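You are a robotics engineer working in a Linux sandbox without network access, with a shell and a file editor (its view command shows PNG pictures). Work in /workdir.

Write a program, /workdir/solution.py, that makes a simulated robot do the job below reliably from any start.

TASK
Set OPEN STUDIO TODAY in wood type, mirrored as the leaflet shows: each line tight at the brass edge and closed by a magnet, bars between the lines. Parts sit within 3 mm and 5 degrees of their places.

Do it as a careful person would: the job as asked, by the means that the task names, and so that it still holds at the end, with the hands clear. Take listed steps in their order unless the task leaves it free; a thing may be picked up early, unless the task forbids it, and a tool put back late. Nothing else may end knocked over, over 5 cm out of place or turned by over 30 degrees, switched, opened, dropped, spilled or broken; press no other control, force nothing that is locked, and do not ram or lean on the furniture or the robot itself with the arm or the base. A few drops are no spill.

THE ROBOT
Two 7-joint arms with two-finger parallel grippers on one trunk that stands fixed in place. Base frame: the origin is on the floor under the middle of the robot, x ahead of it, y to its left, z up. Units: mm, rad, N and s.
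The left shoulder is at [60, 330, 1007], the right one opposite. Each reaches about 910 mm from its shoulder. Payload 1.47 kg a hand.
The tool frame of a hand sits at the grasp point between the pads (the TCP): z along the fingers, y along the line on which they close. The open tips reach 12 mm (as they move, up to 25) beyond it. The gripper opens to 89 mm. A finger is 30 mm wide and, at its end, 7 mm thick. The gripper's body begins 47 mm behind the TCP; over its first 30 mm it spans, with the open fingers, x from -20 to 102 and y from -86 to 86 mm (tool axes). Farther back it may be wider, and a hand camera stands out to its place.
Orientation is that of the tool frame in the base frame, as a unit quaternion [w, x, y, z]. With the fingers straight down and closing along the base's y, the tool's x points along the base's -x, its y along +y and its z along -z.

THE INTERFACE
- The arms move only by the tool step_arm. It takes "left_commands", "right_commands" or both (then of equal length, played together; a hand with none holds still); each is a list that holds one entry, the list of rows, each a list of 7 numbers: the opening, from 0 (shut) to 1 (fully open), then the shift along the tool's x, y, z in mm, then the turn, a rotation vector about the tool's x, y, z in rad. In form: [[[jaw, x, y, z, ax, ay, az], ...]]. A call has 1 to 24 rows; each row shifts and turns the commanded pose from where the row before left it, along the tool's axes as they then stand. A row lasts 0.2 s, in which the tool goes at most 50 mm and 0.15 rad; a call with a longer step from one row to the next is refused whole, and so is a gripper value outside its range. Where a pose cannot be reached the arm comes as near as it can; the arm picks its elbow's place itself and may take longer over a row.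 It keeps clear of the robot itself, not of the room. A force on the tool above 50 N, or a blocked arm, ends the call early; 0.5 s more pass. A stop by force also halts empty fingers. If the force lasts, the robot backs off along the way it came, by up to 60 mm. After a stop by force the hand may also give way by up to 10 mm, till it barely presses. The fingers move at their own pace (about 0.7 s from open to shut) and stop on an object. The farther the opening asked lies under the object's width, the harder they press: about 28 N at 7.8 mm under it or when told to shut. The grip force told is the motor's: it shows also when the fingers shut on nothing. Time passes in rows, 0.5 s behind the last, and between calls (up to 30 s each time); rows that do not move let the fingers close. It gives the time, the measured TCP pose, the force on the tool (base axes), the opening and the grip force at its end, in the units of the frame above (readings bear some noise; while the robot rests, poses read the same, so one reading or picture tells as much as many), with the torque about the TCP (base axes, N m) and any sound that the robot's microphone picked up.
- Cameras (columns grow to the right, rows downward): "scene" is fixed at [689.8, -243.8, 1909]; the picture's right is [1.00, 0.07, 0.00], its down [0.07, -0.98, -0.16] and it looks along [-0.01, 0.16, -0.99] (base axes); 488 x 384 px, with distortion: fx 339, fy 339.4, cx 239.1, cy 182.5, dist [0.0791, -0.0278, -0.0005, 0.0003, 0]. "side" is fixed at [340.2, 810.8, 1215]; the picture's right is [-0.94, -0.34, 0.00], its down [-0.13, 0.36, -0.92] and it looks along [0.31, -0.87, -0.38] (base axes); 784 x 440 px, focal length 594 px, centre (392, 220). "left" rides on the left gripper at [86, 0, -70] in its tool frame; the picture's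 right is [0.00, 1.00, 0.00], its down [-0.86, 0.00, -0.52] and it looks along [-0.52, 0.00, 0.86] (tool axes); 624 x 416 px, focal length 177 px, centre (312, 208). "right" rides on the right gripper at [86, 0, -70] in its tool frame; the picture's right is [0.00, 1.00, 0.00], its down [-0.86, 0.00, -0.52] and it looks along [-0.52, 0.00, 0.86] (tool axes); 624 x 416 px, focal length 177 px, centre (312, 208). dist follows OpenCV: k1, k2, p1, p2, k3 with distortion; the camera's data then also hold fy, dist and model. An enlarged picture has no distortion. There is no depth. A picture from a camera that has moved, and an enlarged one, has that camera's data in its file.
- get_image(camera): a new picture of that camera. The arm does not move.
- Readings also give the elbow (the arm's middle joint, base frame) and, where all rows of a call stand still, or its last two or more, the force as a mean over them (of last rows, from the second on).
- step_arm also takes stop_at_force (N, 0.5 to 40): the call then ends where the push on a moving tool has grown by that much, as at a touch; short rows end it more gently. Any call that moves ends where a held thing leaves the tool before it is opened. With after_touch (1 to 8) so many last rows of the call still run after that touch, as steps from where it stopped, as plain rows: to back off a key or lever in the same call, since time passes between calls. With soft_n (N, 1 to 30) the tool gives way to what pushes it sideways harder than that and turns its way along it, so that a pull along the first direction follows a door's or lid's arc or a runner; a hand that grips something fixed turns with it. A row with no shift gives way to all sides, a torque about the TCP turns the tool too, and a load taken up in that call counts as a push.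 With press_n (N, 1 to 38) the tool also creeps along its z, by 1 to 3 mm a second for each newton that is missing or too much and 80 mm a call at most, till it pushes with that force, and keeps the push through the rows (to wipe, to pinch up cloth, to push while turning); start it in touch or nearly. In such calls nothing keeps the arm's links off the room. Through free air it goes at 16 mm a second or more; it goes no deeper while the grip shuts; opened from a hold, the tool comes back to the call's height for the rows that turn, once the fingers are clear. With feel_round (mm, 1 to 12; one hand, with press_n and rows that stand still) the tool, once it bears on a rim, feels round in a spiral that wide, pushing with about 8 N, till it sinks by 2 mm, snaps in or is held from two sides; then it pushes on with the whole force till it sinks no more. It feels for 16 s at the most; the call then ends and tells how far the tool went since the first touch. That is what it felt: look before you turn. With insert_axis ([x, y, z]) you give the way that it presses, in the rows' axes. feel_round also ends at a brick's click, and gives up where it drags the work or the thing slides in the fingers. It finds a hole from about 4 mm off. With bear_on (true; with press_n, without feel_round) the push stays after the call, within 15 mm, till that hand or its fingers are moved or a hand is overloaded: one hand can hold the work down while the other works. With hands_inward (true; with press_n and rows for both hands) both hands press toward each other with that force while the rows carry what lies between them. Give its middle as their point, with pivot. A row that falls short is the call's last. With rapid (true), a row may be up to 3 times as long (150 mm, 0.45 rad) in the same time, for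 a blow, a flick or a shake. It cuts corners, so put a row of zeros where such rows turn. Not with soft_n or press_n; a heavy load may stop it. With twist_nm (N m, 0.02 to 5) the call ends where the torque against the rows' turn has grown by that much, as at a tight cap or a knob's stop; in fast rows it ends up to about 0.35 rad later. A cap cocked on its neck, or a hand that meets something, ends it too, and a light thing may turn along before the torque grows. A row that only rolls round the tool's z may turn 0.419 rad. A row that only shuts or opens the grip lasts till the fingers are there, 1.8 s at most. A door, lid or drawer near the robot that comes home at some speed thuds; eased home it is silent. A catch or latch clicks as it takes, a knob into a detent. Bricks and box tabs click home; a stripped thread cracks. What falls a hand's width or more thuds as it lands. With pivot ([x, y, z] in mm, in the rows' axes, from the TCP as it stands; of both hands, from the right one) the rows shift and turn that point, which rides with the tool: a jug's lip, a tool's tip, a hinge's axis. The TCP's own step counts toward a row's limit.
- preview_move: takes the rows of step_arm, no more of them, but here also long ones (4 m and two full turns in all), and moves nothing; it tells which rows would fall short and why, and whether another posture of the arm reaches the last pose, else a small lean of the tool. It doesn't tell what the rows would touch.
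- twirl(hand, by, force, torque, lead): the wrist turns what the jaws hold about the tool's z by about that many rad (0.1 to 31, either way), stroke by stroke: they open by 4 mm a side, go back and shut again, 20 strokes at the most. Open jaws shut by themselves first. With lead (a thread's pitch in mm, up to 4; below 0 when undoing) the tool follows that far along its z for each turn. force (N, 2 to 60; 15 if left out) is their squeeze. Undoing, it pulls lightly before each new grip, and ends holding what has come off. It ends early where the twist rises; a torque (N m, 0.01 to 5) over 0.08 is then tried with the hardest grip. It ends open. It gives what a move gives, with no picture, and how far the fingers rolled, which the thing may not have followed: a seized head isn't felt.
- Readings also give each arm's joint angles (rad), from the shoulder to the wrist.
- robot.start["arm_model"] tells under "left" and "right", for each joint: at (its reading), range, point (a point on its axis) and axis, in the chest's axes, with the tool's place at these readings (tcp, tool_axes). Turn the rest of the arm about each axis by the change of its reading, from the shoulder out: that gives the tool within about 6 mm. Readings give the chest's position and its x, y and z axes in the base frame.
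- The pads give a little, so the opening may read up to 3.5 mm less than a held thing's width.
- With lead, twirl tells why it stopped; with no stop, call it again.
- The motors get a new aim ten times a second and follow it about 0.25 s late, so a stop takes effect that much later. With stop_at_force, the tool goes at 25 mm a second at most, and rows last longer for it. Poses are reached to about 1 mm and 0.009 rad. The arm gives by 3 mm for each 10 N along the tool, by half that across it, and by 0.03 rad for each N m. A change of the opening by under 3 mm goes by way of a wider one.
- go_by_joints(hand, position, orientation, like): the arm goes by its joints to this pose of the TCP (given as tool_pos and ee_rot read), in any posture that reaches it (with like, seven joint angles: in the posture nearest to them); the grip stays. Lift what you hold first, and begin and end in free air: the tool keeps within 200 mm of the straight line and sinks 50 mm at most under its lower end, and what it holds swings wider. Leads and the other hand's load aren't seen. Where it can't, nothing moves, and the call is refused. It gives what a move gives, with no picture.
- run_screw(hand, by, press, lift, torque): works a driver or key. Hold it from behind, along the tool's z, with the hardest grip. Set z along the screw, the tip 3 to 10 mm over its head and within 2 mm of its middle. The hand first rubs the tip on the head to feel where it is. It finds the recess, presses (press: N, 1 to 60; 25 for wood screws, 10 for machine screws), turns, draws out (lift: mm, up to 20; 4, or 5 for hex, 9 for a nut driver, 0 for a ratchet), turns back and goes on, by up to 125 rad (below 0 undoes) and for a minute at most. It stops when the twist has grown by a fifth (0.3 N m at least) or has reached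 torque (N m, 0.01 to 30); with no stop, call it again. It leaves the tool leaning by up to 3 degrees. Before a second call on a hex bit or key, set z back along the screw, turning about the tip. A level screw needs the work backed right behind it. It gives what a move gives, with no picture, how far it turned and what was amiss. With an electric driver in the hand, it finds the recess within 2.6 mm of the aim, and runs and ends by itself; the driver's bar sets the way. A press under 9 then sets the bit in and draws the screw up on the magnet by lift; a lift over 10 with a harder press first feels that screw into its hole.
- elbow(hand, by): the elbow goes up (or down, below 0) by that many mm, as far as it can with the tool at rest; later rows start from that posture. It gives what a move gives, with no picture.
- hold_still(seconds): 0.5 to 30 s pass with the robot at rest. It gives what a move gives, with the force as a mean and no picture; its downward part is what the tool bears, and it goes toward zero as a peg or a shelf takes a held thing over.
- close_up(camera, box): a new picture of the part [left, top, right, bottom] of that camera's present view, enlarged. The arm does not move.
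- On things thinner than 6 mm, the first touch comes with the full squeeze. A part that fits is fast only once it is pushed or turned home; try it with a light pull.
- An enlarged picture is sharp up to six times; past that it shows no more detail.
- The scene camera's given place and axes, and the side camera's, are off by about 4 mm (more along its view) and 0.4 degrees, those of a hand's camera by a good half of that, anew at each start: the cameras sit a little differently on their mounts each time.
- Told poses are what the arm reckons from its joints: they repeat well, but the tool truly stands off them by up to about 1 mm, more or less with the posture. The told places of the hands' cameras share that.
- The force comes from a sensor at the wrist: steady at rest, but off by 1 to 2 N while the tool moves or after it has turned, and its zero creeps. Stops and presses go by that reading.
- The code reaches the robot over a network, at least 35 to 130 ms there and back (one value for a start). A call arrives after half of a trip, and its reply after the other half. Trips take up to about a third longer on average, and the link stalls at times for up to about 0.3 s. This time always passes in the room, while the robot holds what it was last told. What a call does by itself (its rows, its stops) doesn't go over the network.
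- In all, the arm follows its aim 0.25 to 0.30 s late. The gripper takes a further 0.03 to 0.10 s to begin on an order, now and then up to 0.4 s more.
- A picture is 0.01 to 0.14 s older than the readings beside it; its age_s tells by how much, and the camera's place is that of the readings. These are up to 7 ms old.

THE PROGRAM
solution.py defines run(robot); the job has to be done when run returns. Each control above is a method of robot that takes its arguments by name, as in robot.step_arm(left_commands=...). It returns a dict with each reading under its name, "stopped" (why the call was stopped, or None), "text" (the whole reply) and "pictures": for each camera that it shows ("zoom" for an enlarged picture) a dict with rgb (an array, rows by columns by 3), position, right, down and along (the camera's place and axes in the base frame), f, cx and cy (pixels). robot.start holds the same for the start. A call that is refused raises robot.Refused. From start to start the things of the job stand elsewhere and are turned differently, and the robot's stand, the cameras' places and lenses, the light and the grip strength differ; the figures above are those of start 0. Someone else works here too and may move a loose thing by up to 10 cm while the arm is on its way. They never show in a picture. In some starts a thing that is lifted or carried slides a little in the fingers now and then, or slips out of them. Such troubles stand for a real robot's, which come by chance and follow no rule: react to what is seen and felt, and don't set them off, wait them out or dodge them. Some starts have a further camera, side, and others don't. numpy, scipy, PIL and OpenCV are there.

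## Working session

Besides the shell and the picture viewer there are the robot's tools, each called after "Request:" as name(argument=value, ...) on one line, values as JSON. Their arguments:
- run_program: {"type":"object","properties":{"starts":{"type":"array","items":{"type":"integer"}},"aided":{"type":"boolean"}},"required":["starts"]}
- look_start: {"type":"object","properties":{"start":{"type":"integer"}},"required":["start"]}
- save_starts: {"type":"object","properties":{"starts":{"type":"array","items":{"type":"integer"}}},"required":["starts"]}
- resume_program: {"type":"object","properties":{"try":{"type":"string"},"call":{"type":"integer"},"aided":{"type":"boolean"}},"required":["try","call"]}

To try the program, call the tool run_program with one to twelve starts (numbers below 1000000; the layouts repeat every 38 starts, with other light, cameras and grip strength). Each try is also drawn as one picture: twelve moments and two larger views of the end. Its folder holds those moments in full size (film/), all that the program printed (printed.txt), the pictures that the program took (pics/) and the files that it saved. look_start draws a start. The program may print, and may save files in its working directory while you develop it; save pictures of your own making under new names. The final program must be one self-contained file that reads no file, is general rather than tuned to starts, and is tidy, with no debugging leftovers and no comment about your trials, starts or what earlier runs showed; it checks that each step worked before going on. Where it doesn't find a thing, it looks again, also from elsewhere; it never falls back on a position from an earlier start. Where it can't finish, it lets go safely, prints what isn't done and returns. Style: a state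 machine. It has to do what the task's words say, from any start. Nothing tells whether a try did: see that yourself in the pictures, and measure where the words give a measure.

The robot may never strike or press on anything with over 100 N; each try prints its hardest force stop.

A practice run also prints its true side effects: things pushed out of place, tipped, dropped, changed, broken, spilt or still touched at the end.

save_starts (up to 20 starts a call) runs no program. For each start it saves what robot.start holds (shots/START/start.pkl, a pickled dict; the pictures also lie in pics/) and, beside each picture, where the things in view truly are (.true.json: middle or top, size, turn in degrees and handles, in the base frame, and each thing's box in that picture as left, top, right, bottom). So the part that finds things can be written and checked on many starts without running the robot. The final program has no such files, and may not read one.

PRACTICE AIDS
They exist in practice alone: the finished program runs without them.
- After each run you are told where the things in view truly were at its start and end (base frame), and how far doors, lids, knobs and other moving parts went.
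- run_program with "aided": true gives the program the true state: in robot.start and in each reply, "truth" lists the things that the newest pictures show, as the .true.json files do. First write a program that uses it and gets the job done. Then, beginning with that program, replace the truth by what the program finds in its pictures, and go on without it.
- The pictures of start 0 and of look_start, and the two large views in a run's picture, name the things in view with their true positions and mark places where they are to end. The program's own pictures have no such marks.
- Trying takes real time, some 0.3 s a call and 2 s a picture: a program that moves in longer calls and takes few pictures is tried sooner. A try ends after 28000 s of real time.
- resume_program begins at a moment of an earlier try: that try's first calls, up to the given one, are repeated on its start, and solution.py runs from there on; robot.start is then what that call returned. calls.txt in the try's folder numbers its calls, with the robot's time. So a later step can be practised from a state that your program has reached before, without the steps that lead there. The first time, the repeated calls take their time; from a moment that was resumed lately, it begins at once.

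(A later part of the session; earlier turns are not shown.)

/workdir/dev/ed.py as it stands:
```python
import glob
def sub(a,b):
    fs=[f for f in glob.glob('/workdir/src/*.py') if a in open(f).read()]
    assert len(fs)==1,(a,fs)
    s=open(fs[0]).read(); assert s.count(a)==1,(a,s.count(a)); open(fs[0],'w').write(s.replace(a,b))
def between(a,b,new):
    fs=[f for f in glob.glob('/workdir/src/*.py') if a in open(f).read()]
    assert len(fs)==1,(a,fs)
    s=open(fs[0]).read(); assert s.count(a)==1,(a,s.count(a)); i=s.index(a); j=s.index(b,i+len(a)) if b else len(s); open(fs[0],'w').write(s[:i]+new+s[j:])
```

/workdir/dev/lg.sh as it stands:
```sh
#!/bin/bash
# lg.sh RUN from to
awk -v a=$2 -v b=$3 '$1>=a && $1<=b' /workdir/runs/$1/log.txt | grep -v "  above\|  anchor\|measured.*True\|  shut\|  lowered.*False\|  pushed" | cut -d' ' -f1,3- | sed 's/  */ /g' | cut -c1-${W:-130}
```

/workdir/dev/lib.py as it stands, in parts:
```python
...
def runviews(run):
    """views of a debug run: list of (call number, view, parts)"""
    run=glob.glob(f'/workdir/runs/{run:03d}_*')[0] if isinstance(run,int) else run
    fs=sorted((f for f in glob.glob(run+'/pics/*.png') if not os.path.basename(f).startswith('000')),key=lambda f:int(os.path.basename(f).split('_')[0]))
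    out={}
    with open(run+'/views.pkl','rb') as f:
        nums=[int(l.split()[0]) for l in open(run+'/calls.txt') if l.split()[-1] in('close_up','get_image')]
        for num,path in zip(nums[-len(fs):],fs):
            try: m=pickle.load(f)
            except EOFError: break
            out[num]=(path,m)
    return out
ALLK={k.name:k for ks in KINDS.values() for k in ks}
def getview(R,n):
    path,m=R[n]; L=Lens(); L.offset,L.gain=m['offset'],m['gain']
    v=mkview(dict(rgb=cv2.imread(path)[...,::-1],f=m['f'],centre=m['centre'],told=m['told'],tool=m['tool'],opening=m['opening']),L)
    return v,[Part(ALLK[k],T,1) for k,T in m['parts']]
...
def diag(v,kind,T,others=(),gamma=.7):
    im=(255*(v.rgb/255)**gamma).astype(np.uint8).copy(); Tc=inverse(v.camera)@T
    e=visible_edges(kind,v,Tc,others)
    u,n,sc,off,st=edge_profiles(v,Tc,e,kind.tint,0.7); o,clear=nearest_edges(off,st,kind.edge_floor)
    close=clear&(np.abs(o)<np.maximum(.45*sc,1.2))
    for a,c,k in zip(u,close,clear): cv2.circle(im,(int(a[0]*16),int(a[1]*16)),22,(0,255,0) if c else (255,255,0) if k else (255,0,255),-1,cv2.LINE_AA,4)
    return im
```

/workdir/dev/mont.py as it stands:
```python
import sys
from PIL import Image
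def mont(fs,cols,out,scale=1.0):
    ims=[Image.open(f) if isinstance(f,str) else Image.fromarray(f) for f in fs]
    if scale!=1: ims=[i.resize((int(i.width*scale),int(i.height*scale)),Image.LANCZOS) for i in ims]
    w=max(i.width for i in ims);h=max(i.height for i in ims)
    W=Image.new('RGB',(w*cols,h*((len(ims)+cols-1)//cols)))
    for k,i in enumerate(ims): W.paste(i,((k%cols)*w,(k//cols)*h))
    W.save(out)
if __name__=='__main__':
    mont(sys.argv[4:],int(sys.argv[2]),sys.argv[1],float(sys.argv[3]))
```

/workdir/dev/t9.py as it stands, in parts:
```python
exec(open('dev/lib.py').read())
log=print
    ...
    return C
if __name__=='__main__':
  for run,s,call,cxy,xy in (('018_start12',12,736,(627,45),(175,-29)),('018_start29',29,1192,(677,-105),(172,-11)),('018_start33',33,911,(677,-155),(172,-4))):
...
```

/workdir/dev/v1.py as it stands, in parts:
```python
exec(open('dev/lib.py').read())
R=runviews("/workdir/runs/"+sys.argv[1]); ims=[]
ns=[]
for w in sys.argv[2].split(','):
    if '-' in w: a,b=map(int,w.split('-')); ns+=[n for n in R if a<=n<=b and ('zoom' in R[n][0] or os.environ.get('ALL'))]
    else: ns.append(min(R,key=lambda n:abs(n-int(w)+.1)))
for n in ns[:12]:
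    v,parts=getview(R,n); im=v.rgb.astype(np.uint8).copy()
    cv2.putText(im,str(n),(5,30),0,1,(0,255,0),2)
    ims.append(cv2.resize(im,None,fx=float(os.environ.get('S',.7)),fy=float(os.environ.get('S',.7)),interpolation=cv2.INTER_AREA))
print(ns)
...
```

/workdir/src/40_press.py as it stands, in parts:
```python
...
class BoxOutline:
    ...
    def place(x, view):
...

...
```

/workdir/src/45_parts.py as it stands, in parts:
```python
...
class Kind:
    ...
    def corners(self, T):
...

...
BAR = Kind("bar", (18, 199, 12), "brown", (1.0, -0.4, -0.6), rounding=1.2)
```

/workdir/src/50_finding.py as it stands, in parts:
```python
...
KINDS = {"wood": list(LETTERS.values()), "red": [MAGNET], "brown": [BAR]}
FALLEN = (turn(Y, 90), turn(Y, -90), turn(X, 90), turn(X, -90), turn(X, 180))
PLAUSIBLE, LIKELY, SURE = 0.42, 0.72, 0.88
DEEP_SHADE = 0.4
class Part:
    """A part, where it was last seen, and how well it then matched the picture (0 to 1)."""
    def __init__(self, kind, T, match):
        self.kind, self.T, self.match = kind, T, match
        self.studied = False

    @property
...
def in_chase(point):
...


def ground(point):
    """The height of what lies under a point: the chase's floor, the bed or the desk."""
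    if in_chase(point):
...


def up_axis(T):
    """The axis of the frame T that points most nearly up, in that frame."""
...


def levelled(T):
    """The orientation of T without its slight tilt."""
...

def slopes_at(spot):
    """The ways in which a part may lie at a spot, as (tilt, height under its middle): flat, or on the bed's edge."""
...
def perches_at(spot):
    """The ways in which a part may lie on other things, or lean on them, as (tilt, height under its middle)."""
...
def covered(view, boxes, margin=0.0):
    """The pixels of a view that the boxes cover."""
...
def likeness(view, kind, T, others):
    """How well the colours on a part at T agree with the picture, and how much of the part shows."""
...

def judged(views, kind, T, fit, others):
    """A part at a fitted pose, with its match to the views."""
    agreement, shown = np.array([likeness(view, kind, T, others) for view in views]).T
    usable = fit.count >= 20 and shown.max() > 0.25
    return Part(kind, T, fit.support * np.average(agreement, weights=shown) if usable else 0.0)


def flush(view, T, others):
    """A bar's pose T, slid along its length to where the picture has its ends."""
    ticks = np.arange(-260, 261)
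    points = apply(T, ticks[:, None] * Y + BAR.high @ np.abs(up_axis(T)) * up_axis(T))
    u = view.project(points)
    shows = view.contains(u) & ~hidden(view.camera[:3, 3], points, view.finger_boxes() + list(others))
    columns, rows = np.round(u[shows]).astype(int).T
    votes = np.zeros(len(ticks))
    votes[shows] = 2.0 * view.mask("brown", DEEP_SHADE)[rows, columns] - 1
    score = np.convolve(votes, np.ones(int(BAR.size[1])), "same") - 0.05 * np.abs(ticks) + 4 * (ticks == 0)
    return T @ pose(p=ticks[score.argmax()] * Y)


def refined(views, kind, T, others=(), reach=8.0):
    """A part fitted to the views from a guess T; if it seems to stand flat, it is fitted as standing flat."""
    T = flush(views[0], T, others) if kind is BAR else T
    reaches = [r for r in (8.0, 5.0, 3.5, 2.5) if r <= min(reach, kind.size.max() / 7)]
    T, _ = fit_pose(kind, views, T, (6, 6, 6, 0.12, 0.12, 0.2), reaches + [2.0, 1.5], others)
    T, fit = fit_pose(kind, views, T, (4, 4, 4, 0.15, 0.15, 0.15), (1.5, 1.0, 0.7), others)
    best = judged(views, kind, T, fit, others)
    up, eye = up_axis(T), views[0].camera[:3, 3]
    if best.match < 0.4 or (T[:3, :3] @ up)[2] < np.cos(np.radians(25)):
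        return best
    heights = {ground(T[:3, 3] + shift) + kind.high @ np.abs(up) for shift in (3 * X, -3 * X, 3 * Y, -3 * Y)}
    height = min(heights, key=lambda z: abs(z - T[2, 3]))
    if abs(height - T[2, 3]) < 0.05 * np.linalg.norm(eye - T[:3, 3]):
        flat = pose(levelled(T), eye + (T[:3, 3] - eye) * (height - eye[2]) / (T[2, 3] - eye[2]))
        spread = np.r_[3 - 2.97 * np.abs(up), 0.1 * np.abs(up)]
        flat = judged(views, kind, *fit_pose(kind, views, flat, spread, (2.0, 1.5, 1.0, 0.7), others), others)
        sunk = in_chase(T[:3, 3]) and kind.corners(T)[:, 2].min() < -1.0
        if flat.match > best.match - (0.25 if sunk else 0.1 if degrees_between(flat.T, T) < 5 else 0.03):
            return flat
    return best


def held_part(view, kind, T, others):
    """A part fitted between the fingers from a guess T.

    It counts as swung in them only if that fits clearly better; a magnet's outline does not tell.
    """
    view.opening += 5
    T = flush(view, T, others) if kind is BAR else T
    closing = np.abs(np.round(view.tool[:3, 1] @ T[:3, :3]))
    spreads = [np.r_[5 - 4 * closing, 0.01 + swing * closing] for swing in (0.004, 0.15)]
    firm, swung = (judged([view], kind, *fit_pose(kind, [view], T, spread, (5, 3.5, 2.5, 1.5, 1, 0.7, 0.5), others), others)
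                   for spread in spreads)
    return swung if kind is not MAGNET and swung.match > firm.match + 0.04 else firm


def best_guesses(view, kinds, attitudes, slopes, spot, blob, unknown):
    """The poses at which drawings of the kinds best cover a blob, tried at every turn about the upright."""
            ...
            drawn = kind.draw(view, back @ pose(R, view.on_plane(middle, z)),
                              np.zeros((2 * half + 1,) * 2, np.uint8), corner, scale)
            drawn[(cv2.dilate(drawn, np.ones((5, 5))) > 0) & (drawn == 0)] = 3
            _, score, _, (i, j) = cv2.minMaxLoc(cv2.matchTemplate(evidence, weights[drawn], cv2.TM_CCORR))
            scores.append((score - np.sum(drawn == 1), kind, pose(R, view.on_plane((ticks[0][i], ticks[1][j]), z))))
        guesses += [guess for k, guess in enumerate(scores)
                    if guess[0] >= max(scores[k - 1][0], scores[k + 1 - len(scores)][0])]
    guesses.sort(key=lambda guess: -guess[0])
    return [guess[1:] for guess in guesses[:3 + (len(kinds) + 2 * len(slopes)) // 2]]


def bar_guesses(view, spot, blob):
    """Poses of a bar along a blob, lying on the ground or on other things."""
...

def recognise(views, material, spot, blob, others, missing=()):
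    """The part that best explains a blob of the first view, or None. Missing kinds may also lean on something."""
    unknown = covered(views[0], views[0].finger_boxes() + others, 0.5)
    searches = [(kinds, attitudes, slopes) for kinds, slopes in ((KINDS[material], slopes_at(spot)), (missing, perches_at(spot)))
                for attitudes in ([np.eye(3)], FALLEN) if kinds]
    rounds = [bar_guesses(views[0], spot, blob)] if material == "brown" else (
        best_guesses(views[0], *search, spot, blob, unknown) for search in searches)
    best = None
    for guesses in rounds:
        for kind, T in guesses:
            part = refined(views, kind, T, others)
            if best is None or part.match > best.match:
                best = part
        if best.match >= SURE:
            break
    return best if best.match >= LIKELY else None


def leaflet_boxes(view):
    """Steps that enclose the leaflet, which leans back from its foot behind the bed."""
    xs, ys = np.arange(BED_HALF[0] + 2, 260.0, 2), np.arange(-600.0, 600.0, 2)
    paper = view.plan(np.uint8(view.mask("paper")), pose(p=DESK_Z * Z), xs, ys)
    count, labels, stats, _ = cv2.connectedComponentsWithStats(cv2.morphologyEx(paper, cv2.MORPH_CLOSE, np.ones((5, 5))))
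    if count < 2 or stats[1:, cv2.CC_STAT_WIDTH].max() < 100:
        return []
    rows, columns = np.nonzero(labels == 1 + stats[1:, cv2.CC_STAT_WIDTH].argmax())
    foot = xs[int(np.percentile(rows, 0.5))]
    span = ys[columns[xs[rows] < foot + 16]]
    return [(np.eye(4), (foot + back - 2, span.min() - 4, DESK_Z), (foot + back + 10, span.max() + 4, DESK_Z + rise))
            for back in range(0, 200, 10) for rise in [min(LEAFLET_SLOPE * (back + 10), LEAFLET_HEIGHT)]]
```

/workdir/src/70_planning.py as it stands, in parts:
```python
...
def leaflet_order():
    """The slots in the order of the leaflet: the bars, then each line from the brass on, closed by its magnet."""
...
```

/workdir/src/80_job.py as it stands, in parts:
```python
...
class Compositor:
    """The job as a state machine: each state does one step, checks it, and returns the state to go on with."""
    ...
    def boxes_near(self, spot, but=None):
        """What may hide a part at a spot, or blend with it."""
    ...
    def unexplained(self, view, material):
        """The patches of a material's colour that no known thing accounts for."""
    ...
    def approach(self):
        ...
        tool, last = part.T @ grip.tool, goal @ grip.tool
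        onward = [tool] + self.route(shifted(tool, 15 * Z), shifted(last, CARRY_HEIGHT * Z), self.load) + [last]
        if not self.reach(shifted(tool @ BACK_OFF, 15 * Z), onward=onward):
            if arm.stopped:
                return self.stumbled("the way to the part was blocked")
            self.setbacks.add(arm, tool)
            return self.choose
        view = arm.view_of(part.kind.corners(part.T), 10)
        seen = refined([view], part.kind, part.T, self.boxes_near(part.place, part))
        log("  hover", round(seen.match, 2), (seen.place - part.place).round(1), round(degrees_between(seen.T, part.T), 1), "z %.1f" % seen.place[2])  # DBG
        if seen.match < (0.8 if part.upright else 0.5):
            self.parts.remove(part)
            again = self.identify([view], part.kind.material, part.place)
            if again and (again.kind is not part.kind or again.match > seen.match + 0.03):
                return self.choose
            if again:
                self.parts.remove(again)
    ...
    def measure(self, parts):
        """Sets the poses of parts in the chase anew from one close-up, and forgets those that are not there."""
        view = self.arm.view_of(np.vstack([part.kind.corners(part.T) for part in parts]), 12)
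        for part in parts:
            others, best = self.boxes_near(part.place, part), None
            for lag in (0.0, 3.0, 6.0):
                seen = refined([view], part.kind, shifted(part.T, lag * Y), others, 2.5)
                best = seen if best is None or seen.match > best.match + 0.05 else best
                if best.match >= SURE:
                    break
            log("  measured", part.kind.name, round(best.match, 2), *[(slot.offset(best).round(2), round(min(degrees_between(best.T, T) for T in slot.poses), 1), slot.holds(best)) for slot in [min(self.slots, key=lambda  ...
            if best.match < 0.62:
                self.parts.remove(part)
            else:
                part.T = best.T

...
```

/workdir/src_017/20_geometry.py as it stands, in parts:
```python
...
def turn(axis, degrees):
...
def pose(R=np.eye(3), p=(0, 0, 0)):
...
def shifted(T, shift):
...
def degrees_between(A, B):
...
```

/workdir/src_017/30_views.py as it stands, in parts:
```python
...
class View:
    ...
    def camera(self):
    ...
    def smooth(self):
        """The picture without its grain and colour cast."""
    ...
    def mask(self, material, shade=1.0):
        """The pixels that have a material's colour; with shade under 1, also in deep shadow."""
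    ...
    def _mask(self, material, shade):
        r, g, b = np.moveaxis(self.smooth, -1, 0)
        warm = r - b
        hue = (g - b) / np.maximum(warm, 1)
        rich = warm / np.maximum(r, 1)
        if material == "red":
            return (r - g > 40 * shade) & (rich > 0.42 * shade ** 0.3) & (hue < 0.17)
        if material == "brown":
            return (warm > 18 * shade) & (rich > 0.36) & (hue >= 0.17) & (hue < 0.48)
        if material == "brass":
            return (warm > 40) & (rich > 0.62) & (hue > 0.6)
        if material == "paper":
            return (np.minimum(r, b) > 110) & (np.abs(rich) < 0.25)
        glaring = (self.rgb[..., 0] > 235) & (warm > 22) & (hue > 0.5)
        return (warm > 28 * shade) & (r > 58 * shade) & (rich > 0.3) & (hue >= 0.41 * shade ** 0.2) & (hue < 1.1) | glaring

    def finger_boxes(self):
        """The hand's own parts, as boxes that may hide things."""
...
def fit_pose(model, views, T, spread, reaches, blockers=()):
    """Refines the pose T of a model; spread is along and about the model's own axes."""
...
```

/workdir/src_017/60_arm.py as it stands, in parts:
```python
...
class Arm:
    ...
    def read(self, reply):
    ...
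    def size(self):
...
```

```bash
cd /workdir && W=110 dev/lg.sh 018_start16 380 470 | head -60; W=110 dev/lg.sh 018_start35 1 2000 | grep -n "TEST DROP\|found Y\|nothing" | tail -30
```

```text
383 nothing wood [58. 34. 6.]
384 found I at (170, -66) 1.0 z -0.5 yaw 81 [0. 0. 1.]
387 found N at (58, 31) 1.0 z 15.1 yaw -172 [-0.86 0.01 -0.51]
397 found N at (58, 31) 0.89 z 16.7 yaw 7 [ 0.86 -0.01 -0.5 ]
397 the N of OPEN <- N at (58, 31) left cost 8.4 gap 7.0 to [-60. 160. 10.] lean 10
402 hover 1.0 [-2.2 0.4 -0.7] 1.1 z 16.0
411 down [ 0.1 -0. -1.1] [ 0.3 -0.3 0.7]
420 the N of OPEN <- N at (-60, 160) left cost 1.0 gap 7.0 to [ 40. -160. 10.] lean 30
423 hover 0.36 [-0.1 -2.4 -0. ] 0.6 z 10.0
423 nothing wood [-60. 160. 10.]
423 None [-0.274, 0.878, 1.068, 1.71, -1.306, 1.41, -0.88]
432 found S at (-63, 160) 1.0 z -0.2 yaw 60 [-0.1 -0.07 -0.99]
433 found D at (5, 196) 0.99 z 7.5 yaw -63 [0. 0. 1.]
436 found N at (-60, 159) 0.99 z 10.0 yaw -50 [-1. 0. 0.]
446 nothing wood [-60. 159. 10.]
450 found S at (-18, -201) 1.0 z 7.5 yaw 157 [-0. 0. 1.]
451 found T at (70, 205) 0.99 z 7.5 yaw -75 [ 0. -0. 1.]
452 found D at (6, 196) 1.0 z 7.5 yaw -63 [-0. -0. 1.]
453 found N at (-59, 158) 0.86 z 10.0 yaw 118 [-1. -0. -0.]
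457 found magnet at (72, 321) 1.0 z 7.0 yaw 90 [0. 0. 1.]
458 found Y at (80, 385) 0.99 z -0.5 yaw -126 [-0. 0. 1.]
459 found T at (19, 332) 1.0 z 7.5 yaw 149 [ 0. -0. 1.]
460 found D at (-13, 392) 1.0 z -0.5 yaw -82 [ 0. -0. 1.]
461 found O at (-57, 304) 0.98 z 7.5 yaw 39 [ 0. -0. 1.]
470 found magnet at (72, -320) 0.94 z 7.0 yaw 90 [0. 0. 1.]
12:51 137 found Y at (-5, 399) 1.0 z -0.5 yaw -175 [-0. 0. 1.]
31:87 216 TEST DROP bar [ 12. -85. 37.]
61:285 718 TEST DROP magnet [ 57. -66. 43.]
76:356 859 nothing wood [ 58. -55. 12.]
93:473 TEST DROP S [ -9. -226. 45.]
128:680 TEST DROP O [ 0. 32. 53.]
143:759 found Y at (-2, 399) 1.0 z -0.5 yaw -174 [0. 0. 1.]
144:765 found Y at (161, -296) 0.94 z -0.5 yaw -137 [-0. -0. 1.]
153:822 found Y at (-3, 399) 0.98 z -0.5 yaw -175 [ 0. -0. 1.]
161:870 TEST DROP Y [-50. 80. 54.]
165:895 nothing wood [-59. 74. 6.]
169:917 found Y at (-58, 71) 0.99 z 16.2 yaw 59 [1. 0.04 0.07]
170:927 nothing wood [-58. 71. 16.]
171:931 found Y at (-58, 76) 0.9 z 13.8 yaw -128 [0.99 0.09 0.12]
174:941 nothing red [-80. 642. 6.]
175:942 nothing wood [ 10. 657. 6.]
176:951 nothing wood [ 278. -515. 6.]
179:964 nothing wood [-59. 72. 12.]
180:968 found Y at (-58, 75) 0.9 z 14.1 yaw -128 [0.99 0.09 0.13]
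182:975 nothing red [-85. 645. 6.]
185:979 nothing red [-84. 631. 6.]
186:980 nothing wood [ 20. 720. 6.]
187:989 nothing wood [ 271. -509. 6.]
188:990 nothing wood [ 253. -512. 6.]
191:1003 nothing wood [-57. 71. 15.]
```

```bash
cd /workdir && C=5 S=.56 python dev/v1.py 018_start16 423,432,436,439-446 && cp pics/a.png pics/b.png && C=5 S=.56 python dev/v1.py 018_start35 885-895,917-927 && python -c "
import cv2,numpy as np
a,b=cv2.imread('pics/b.png'),cv2.imread('pics/a.png'); cv2.imwrite('pics/a.png',np.vstack([a,b]))"
```

```text
[423, 432, 436, 439, 443, 446]
[885, 888, 892, 895, 917, 920, 924, 927]
```

View /workdir/pics/a.png

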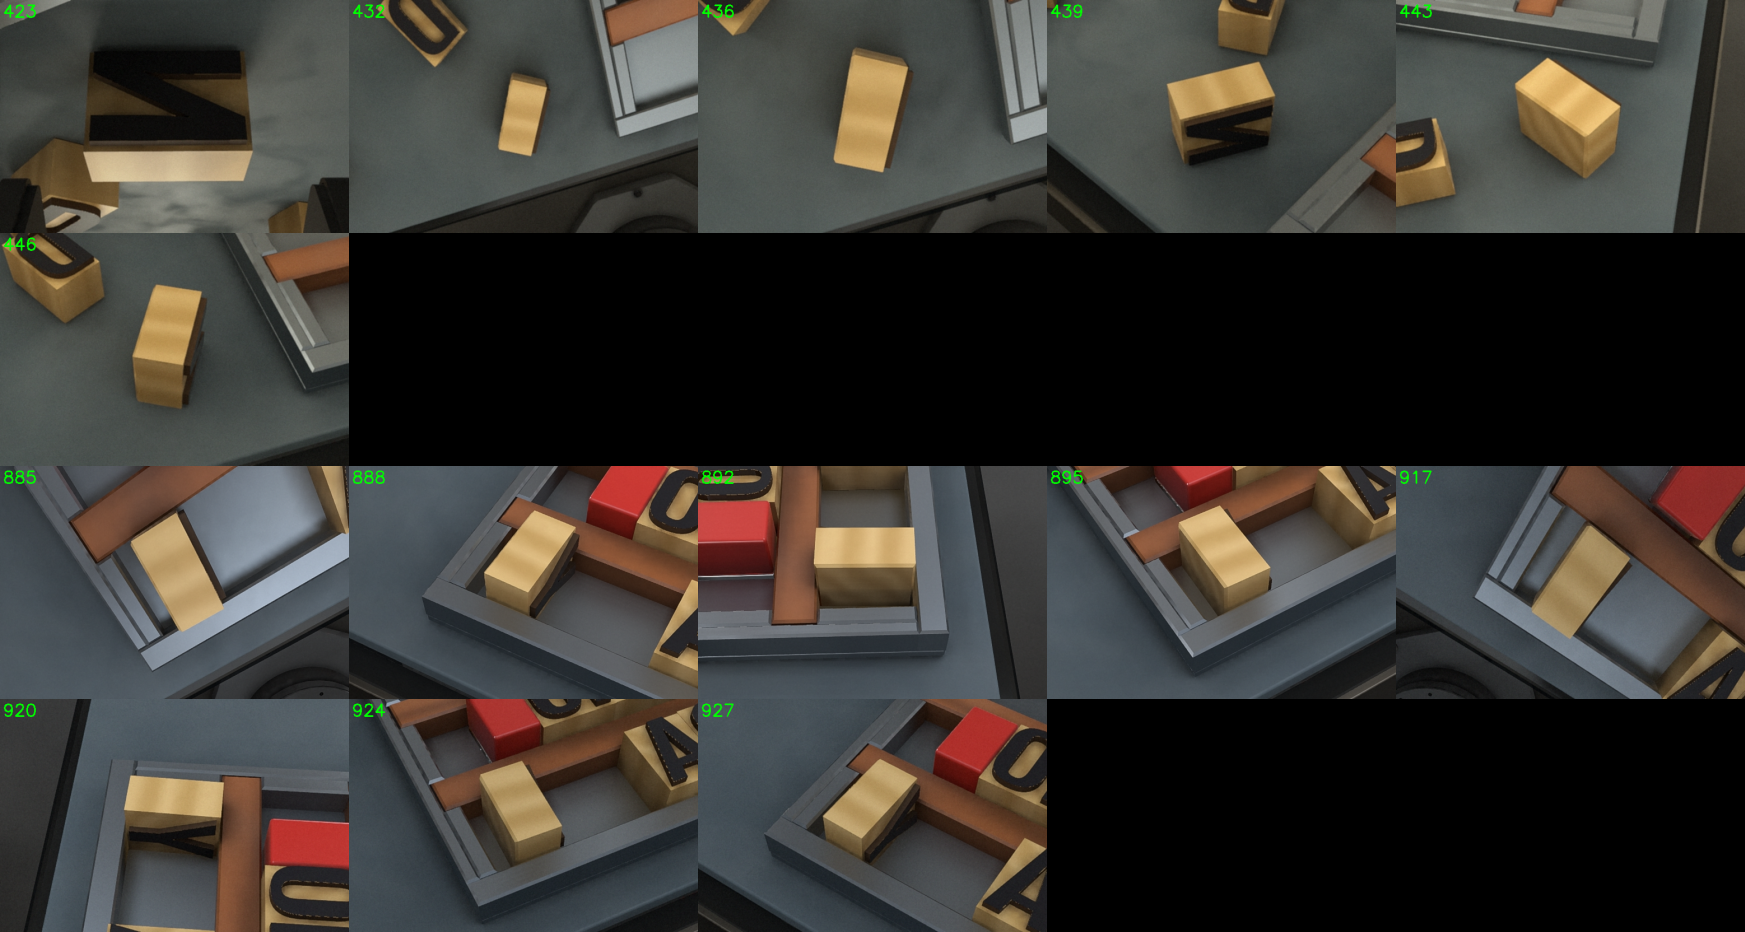

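```bash
cd /workdir && cp -r src src_018 && cat > /tmp/e.py <<'EOF'
exec(open('/workdir/dev/ed.py').read())
between('def judged(', 'def flush(', '''def judged(view, kind, T, fit, others):
    """A part at a fitted pose, with its match to the view."""
    agreement, shown = likeness(view, kind, T, others)
    return Part(kind, T, fit.support * agreement if fit.count >= 20 and shown > 0.25 else 0.0)


''')
between('def refined(', 'def held_part(', '''def refined(view, kind, T, others=(), reach=8.0):
    """A part fitted to a view from a guess T; if it seems to stand flat, it is fitted as standing flat."""
    T = flush(view, T, others) if kind is BAR else T
    reaches = [r for r in (8.0, 5.0, 3.5, 2.5) if r <= min(reach, kind.size.max() / 7)]
    T, _ = fit_pose(kind, [view], T, (6, 6, 6, 0.12, 0.12, 0.2), reaches + [2.0, 1.5], others)
    T, fit = fit_pose(kind, [view], T, (4, 4, 4, 0.15, 0.15, 0.15), (1.5, 1.0, 0.7), others)
    best = judged(view, kind, T, fit, others)
    up, eye = up_axis(T), view.camera[:3, 3]
    if best.match < 0.3 or (T[:3, :3] @ up)[2] < np.cos(np.radians(25)):
        return best
    heights = {ground(T[:3, 3] + shift) + kind.high @ np.abs(up) for shift in (3 * X, -3 * X, 3 * Y, -3 * Y)}
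    height = min(heights, key=lambda z: abs(z - T[2, 3]))
    if T[2, 3] - height < 0.05 * np.linalg.norm(eye - T[:3, 3]):
        flat = pose(levelled(T), eye + (T[:3, 3] - eye) * (height - eye[2]) / (T[2, 3] - eye[2]))
        spread = np.r_[3 - 2.97 * np.abs(up), 0.1 * np.abs(up)]
        flat = judged(view, kind, *fit_pose(kind, [view], flat, spread, (2.0, 1.5, 1.0, 0.7), others), others)
        sunk = min(point[2] - ground(point) for point in kind.corners(T)) < (-1.0 if in_chase(T[:3, 3]) else -9.0)
        if flat.match > best.match - (0.25 if sunk else 0.1 if degrees_between(flat.T, T) < 5 else 0.03):
            return flat
    return best


def confirmed(views, part, others):
    """The part with its match averaged over further views, in each of which it is fitted by itself."""
    matches = [refined(view, part.kind, part.T, others).match for view in views
               if likeness(view, part.kind, part.T, others)[1] > 0.4]
    return Part(part.kind, part.T, np.mean([part.match] + matches))


''')
sub('judged([view], kind, *fit_pose(kind, [view], T, spread, (5,','judged(view, kind, *fit_pose(kind, [view], T, spread, (5,')
between('def recognise(', 'def leaflet_boxes(', '''def recognise(views, material, spot, blob, others, unknown, missing=()):
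    """The part that best explains a blob of the first view, or None. Missing kinds may also lie over, or on something."""
    searches = [(KINDS[material], UPRIGHT, slopes_at(spot))]
    if missing:
        searches += [(missing, FALLEN, slopes_at(spot))] + [(missing, ways, perches_at(spot)) for ways in (UPRIGHT, FALLEN)]
    rounds = [bar_guesses(views[0], spot, blob)] if material == "brown" else (
        best_guesses(views[0], *search, spot, blob, unknown) for search in searches)
    best = Part(None, None, 0.0)
    for guesses in rounds:
        for kind, T in guesses:
            part = refined(views[0], kind, T, others)
            part = confirmed(views[1:], part, others) if part.match > 0.6 else part
            if part.match > best.match:
                best = part
        if best.match >= SURE:
            break
    return best if best.match >= LIKELY else None


''')
sub('FALLEN = (turn(Y, 90)','UPRIGHT = (np.eye(3),)\nFALLEN = (turn(Y, 90)')
sub('PLAUSIBLE, LIKELY, SURE = 0.42, 0.72, 0.88','PLAUSIBLE, SEEN, LIKELY, SURE = 0.42, 0.62, 0.72, 0.88')
sub('        self.studied = False\n','        self.doubted = False\n')
sub('seen = refined([view], part.kind, part.T, self.boxes_near','seen = refined(view, part.kind, part.T, self.boxes_near')
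sub('seen = refined([view], part.kind, shifted(','seen = refined(view, part.kind, shifted(')
EOF
python /tmp/e.py && cat > dev/t10.py <<'EOF'
exec(open('dev/lib.py').read())
import time
def trial(run,calls,spot,miss,material='wood',drop=25,keep=()):
    R=runviews('/workdir/runs/'+run); V=[getview(R,n) for n in calls]; views=[v for v,_ in V]; spot=np.array(spot,float)
    parts=[p for p in V[0][1] if np.linalg.norm((p.place-spot)[:2])>drop]
    J=Compositor.__new__(Compositor); J.parts=parts+list(keep); J.leaflet=[]; J.slots=leaflet_order()
    others=J.boxes_near(spot)
    for k,v in enumerate(views):
        t=time.time()
        near=[b for b in J.unexplained(v,material) if np.linalg.norm(b[0]-spot)<35]
        if not near: print('no blob'); continue
        unknown=covered(v,v.finger_boxes()+[p.box for p in J.parts if not p.doubted],.5)
        p=recognise(views[k:]+views[:k],material,*near[0],others,unknown,[ALLK[m] for m in miss])
        print(run,calls[k],p and (p.kind.name,round(p.match,2),p.place.round(1),p.T[2,:3].round(2),p.T[:3,2].round(2)),round(time.time()-t,1))
if __name__=='__main__':
    trial('018_start16',[436,439,443,446],(-60,159,10),'N')
    trial('018_start35',[885,888,892,895],(-59,74,6),'Y')
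    trial('018_start35',[917,920,924,927],(-59,74,6),'Y')
    R=runviews('/workdir/runs/018_start16'); v,parts=getview(R,423); p=[p for p in parts if p.kind.name=='N'][0]
    s=refined(v,p.kind,p.T,near(parts,p)); print(s.match,likeness(v,p.kind,s.T,near(parts,p)),s.place)
    mont([diag(v,p.kind,s.T,near(parts,p)),np.repeat(255*v.mask('wood',DEEP_SHADE)[...,None].astype(np.uint8),3,2)],2,'pics/a.png')
EOF
python dev/t10.py
```

```text
018_start16 436 ('N', np.float64(0.88), array([-59.9, 158.9,  10. ]), array([1., 0., 0.]), array([-0.5 , -0.87,  0.  ])) 3.1
018_start16 439 ('N', np.float64(0.88), array([-60.8, 157.8,  10. ]), array([1., 0., 0.]), array([-0.5 , -0.86,  0.  ])) 2.6
018_start16 443 ('N', np.float64(0.88), array([-59.9, 159.6,  10. ]), array([ 1.,  0., -0.]), array([-0.51, -0.86, -0.  ])) 2.8
018_start16 446 ('N', np.float64(0.88), array([-60.1, 159.6,  10. ]), array([-1.,  0.,  0.]), array([-0.5 , -0.87,  0.  ])) 2.9
018_start35 885 None 3.4
018_start35 888 None 2.7
018_start35 892 ('Y', np.float64(0.83), array([-57.1,  71.9,  12. ]), array([-1.,  0.,  0.]), array([-0.03, -1.  ,  0.  ])) 4.7
018_start35 895 None 2.3
018_start35 917 ('Y', np.float64(0.78), array([-57.8,  70.9,  16.2]), array([-1.  , -0.04,  0.07]), array([-0.03, -1.  ,  0.07])) 3.6
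018_start35 920 ('Y', np.float64(0.78), array([-58.8,  73.2,  12. ]), array([-1., -0.,  0.]), array([-0.02, -1.  ,  0.  ])) 3.1
018_start35 924 None 2.2
018_start35 927 None 2.3
0.36144016904850085 (np.float64(0.48725794941348527), np.float64(0.9999999999999998)) [-60.079 157.604   9.988]
```

View /workdir/pics/a.png

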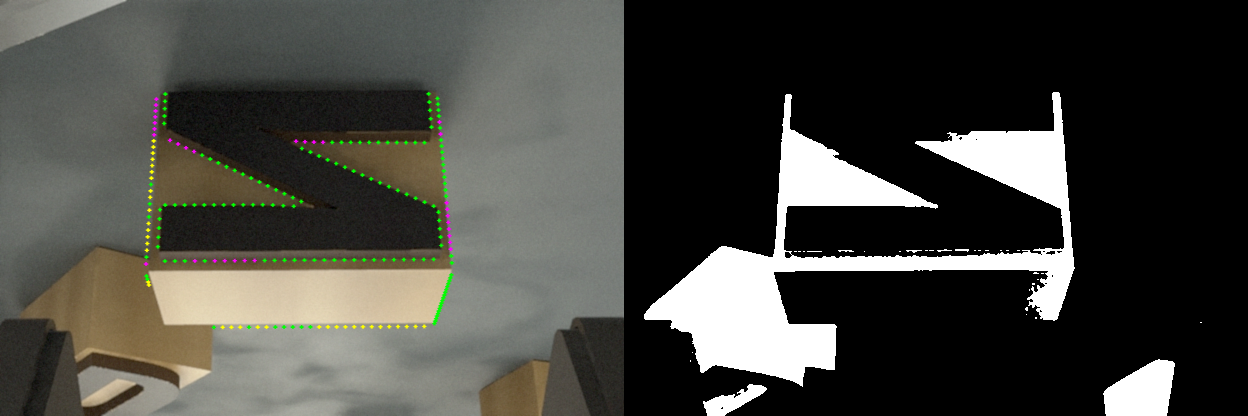

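```bash
cd /workdir && cat > /tmp/a.py <<'EOF'
exec(open('dev/lib.py').read())
R=runviews('/workdir/runs/018_start16'); v,parts=getview(R,423); print(v.rgb[300,220],v.smooth[300,220],v.smooth[300,400],v.smooth[380,300],v.smooth[30,300],v.smooth[20,20],v.lens.gain)
R=runviews('/workdir/runs/018_start35'); ims=[]
k=ALLK['Y']; T=pose(turn(Z,-91.5)@turn(Y,90),(-58,72,12)); print(T)
for n in (885,888,892,895,917,920,924,927):
    v,parts=getview(R,n); parts=[p for p in parts if np.linalg.norm(p.place[:2]-T[:2,3])>25]; o=[p.box for p in parts]
    s=refined(v,k,T,o); print(n,round(s.match,2),np.round(likeness(v,k,s.T,o),2),s.place,s.T[2,:3],len(parts))
    ims.append(diag(v,k,s.T,o)[60:360,160:460])
mont([cv2.resize(i,None,fx=1.4,fy=1.4) for i in ims],4,'pics/a.png')
EOF
python /tmp/a.py
```

```text
[209. 190. 150.] [208.223 185.453 157.442] [192.388 165.214 136.266] [123.772 122.575 122.131] [45.623 49.944 50.527] [100.634  98.891  97.654] [0.99  0.972 1.04 ]
[[ -0.      1.     -0.026 -58.   ]
 [ -0.     -0.026  -1.     72.   ]
 [ -1.      0.      0.     12.   ]
 [  0.      0.      0.      1.   ]]
885 1.0 [1.   0.98] [-57.747  71.685  12.001] [-1.  0.  0.] 19
888 0.94 [0.96 0.86] [-58.871  70.829  11.999] [-1.  0. -0.] 19
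892 0.85 [1.   0.94] [-57.108  71.85   12.   ] [-1. -0. -0.] 19
895 0.51 [1.   0.87] [-58.54   71.735  12.   ] [-1. -0.  0.] 19
917 0.99 [1. 1.] [-57.825  70.965  16.261] [-0.996 -0.043  0.072] 19
920 0.82 [0.97 1.  ] [-58.801  73.15   11.998] [-1.  0. -0.] 19
924 0.49 [0.99 0.89] [-56.569  70.383  12.   ] [-1. -0.  0.] 19
927 0.82 [0.97 0.91] [-56.716  71.62   11.999] [-1.  0. -0.] 19
```

View /workdir/pics/a.png

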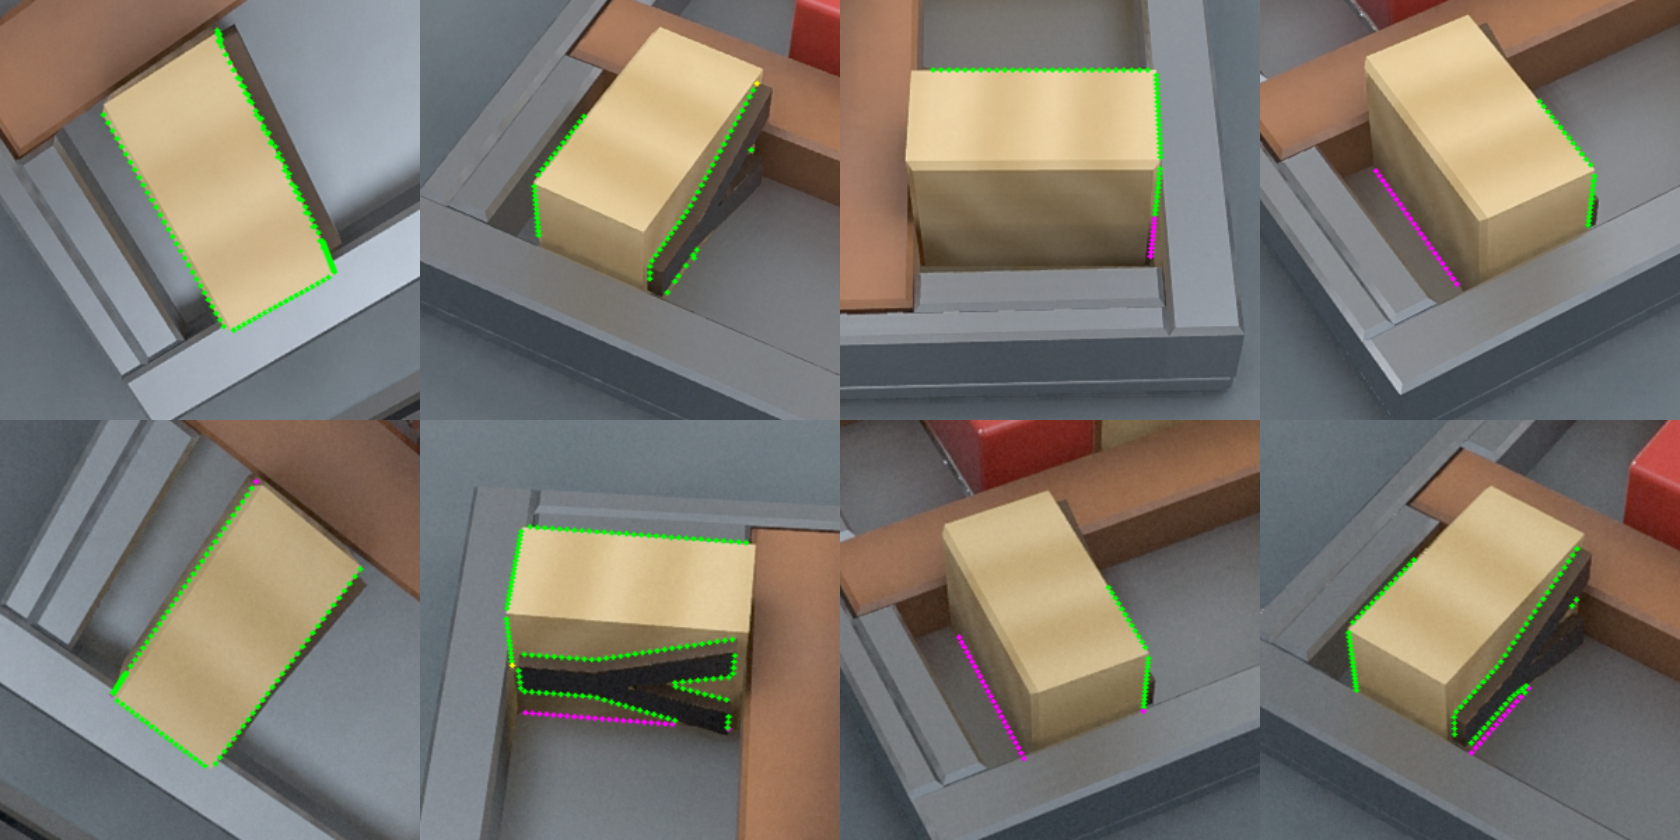

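```bash
cd /workdir && cat > /tmp/e.py <<'EOF'
exec(open('/workdir/dev/ed.py').read())
between('def confirmed(', 'def held_part(', '''def confirmed(views, part, others):
    """The part with its match lowered as far as its colours disagree with further views."""
    scores = [likeness(view, part.kind, refined(view, part.kind, part.T, others, 3.5).T, others) for view in views]
    agreements = [agreement for agreement, shown in scores if shown > 0.4]
    return Part(part.kind, part.T, part.match * np.mean(agreements or [1.0]))


''')
sub("guesses[:3 + (len(kinds) + 2 * len(slopes)) // 2]]","guesses[:2 + len(kinds) // 2 + len(slopes) + len(attitudes)]]")
sub("""        glaring = (self.rgb[..., 0] > 235) & (warm > 22) & (hue > 0.5)
""","""        glaring = ((self.rgb[..., 0] > 235) | (r > 170) & (rich > 0.3 * shade ** 0.7)) & (warm > 22) & (hue > 0.5)
""")
EOF
python /tmp/e.py && python dev/t10.py && cat > /tmp/a.py <<'EOF'
exec(open('dev/lib.py').read())
R=runviews('/workdir/runs/018_start35')
k=ALLK['Y']; T=pose(turn(Z,-91.5)@turn(Y,90),(-58,72,12))
V=[getview(R,n) for n in (885,888,892,895)]; views=[v for v,_ in V]
parts=[p for p in V[0][1] if np.linalg.norm(p.place[:2]-T[:2,3])>25]; o=[p.box for p in parts]
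J=Compositor.__new__(Compositor); J.parts=parts; J.leaflet=[]
v=views[0]; b=[b for b in J.unexplained(v,'wood') if np.linalg.norm(b[0]-T[:3,3])<35][0]
for kk,G in best_guesses(v,[k],FALLEN,slopes_at(b[0]),*b,covered(v,v.finger_boxes()+o,.5)):
    p=refined(v,k,G,o); print(G[:3,3].round(),G[2,:3].round(),G[:3,2].round(1),round(p.match,2),p.place.round(1),[np.round(likeness(w,k,refined(w,k,p.T,o,3.5).T,o),2).tolist() for w in views[1:]])
EOF
python /tmp/a.py
```

```text
018_start16 436 ('N', np.float64(0.91), array([-59.9, 158.9,  10. ]), array([-1.,  0., -0.]), array([-0.5 , -0.87, -0.  ])) 1.4
018_start16 439 ('N', np.float64(0.78), array([-60.8, 157.8,  10. ]), array([ 1., -0.,  0.]), array([-0.5 , -0.86,  0.  ])) 2.7
018_start16 443 ('N', np.float64(0.92), array([-59.9, 159.6,  10. ]), array([-1.,  0.,  0.]), array([-0.51, -0.86,  0.  ])) 1.0
018_start16 446 None 2.4
018_start35 885 ('Y', np.float64(0.99), array([-57.7,  71.7,  12. ]), array([-1.,  0.,  0.]), array([-0.03, -1.  ,  0.  ])) 1.2
018_start35 888 None 2.1
018_start35 892 ('Y', np.float64(0.84), array([-57.1,  71.9,  12. ]), array([-1.,  0., -0.]), array([-0.03, -1.  , -0.  ])) 5.0
018_start35 895 None 2.4
018_start35 917 ('Y', np.float64(0.97), array([-57.8,  70.9,  16.2]), array([-1.  , -0.04,  0.07]), array([-0.03, -1.  ,  0.07])) 1.6
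018_start35 920 ('Y', np.float64(0.82), array([-58.8,  73.2,  12. ]), array([-1.,  0., -0.]), array([-0.02, -1.  , -0.  ])) 3.8
018_start35 924 None 2.5
018_start35 927 ('Y', np.float64(0.81), array([-56.7,  71.6,  12. ]), array([-1.,  0.,  0.]), array([-0.02, -1.  ,  0.  ])) 2.6
0.7475303568782569 (np.float64(0.861284976403209), np.float64(1.0)) [-59.484 159.224   8.946]
[-57.  74.  12.] [-1.  0.  0.] [0. 1. 0.] 0.99 [-57.7  74.8  12. ] [[0.97, 0.88], [0.1, 0.92], [0.22, 0.89]]
[-57.  74.  12.] [1. 0. 0.] [0. 1. 0.] 0.99 [-57.7  74.8  12. ] [[0.97, 0.88], [0.11, 0.91], [0.15, 0.85]]
[-58.  73.  12.] [ 0.  0. -1.] [ 0. -0. -1.] 0.75 [-60.4  74.    3.8] [[0.87, 0.95], [1.0, 0.75], [0.95, 0.91]]
[-58.  73.  12.] [ 0.  0. -1.] [-0.  0. -1.] 0.75 [-60.4  73.9   3.8] [[0.87, 0.95], [1.0, 0.75], [0.95, 0.91]]
[-58.  71.  12.] [1. 0. 0.] [-0. -1.  0.] 1.0 [-57.7  71.6  12. ] [[0.28, 0.9], [1.0, 0.94], [1.0, 0.87]]
[-58.  71.  12.] [-1.  0.  0.] [-0. -1.  0.] 1.0 [-57.7  71.7  12. ] [[0.96, 0.86], [1.0, 0.94], [1.0, 0.87]]
[-53.  72.  20.] [0. 1. 0.] [0. 1. 0.] 0.42 [-49.3  72.7  20. ] [[0.69, 0.99], [0.13, 0.89], [0.29, 0.96]]
[-53.  72.  20.] [ 0. -1.  0.] [0. 1. 0.] 0.43 [-49.3  72.7  20. ] [[0.68, 0.99], [0.07, 0.97], [0.17, 0.98]]
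```

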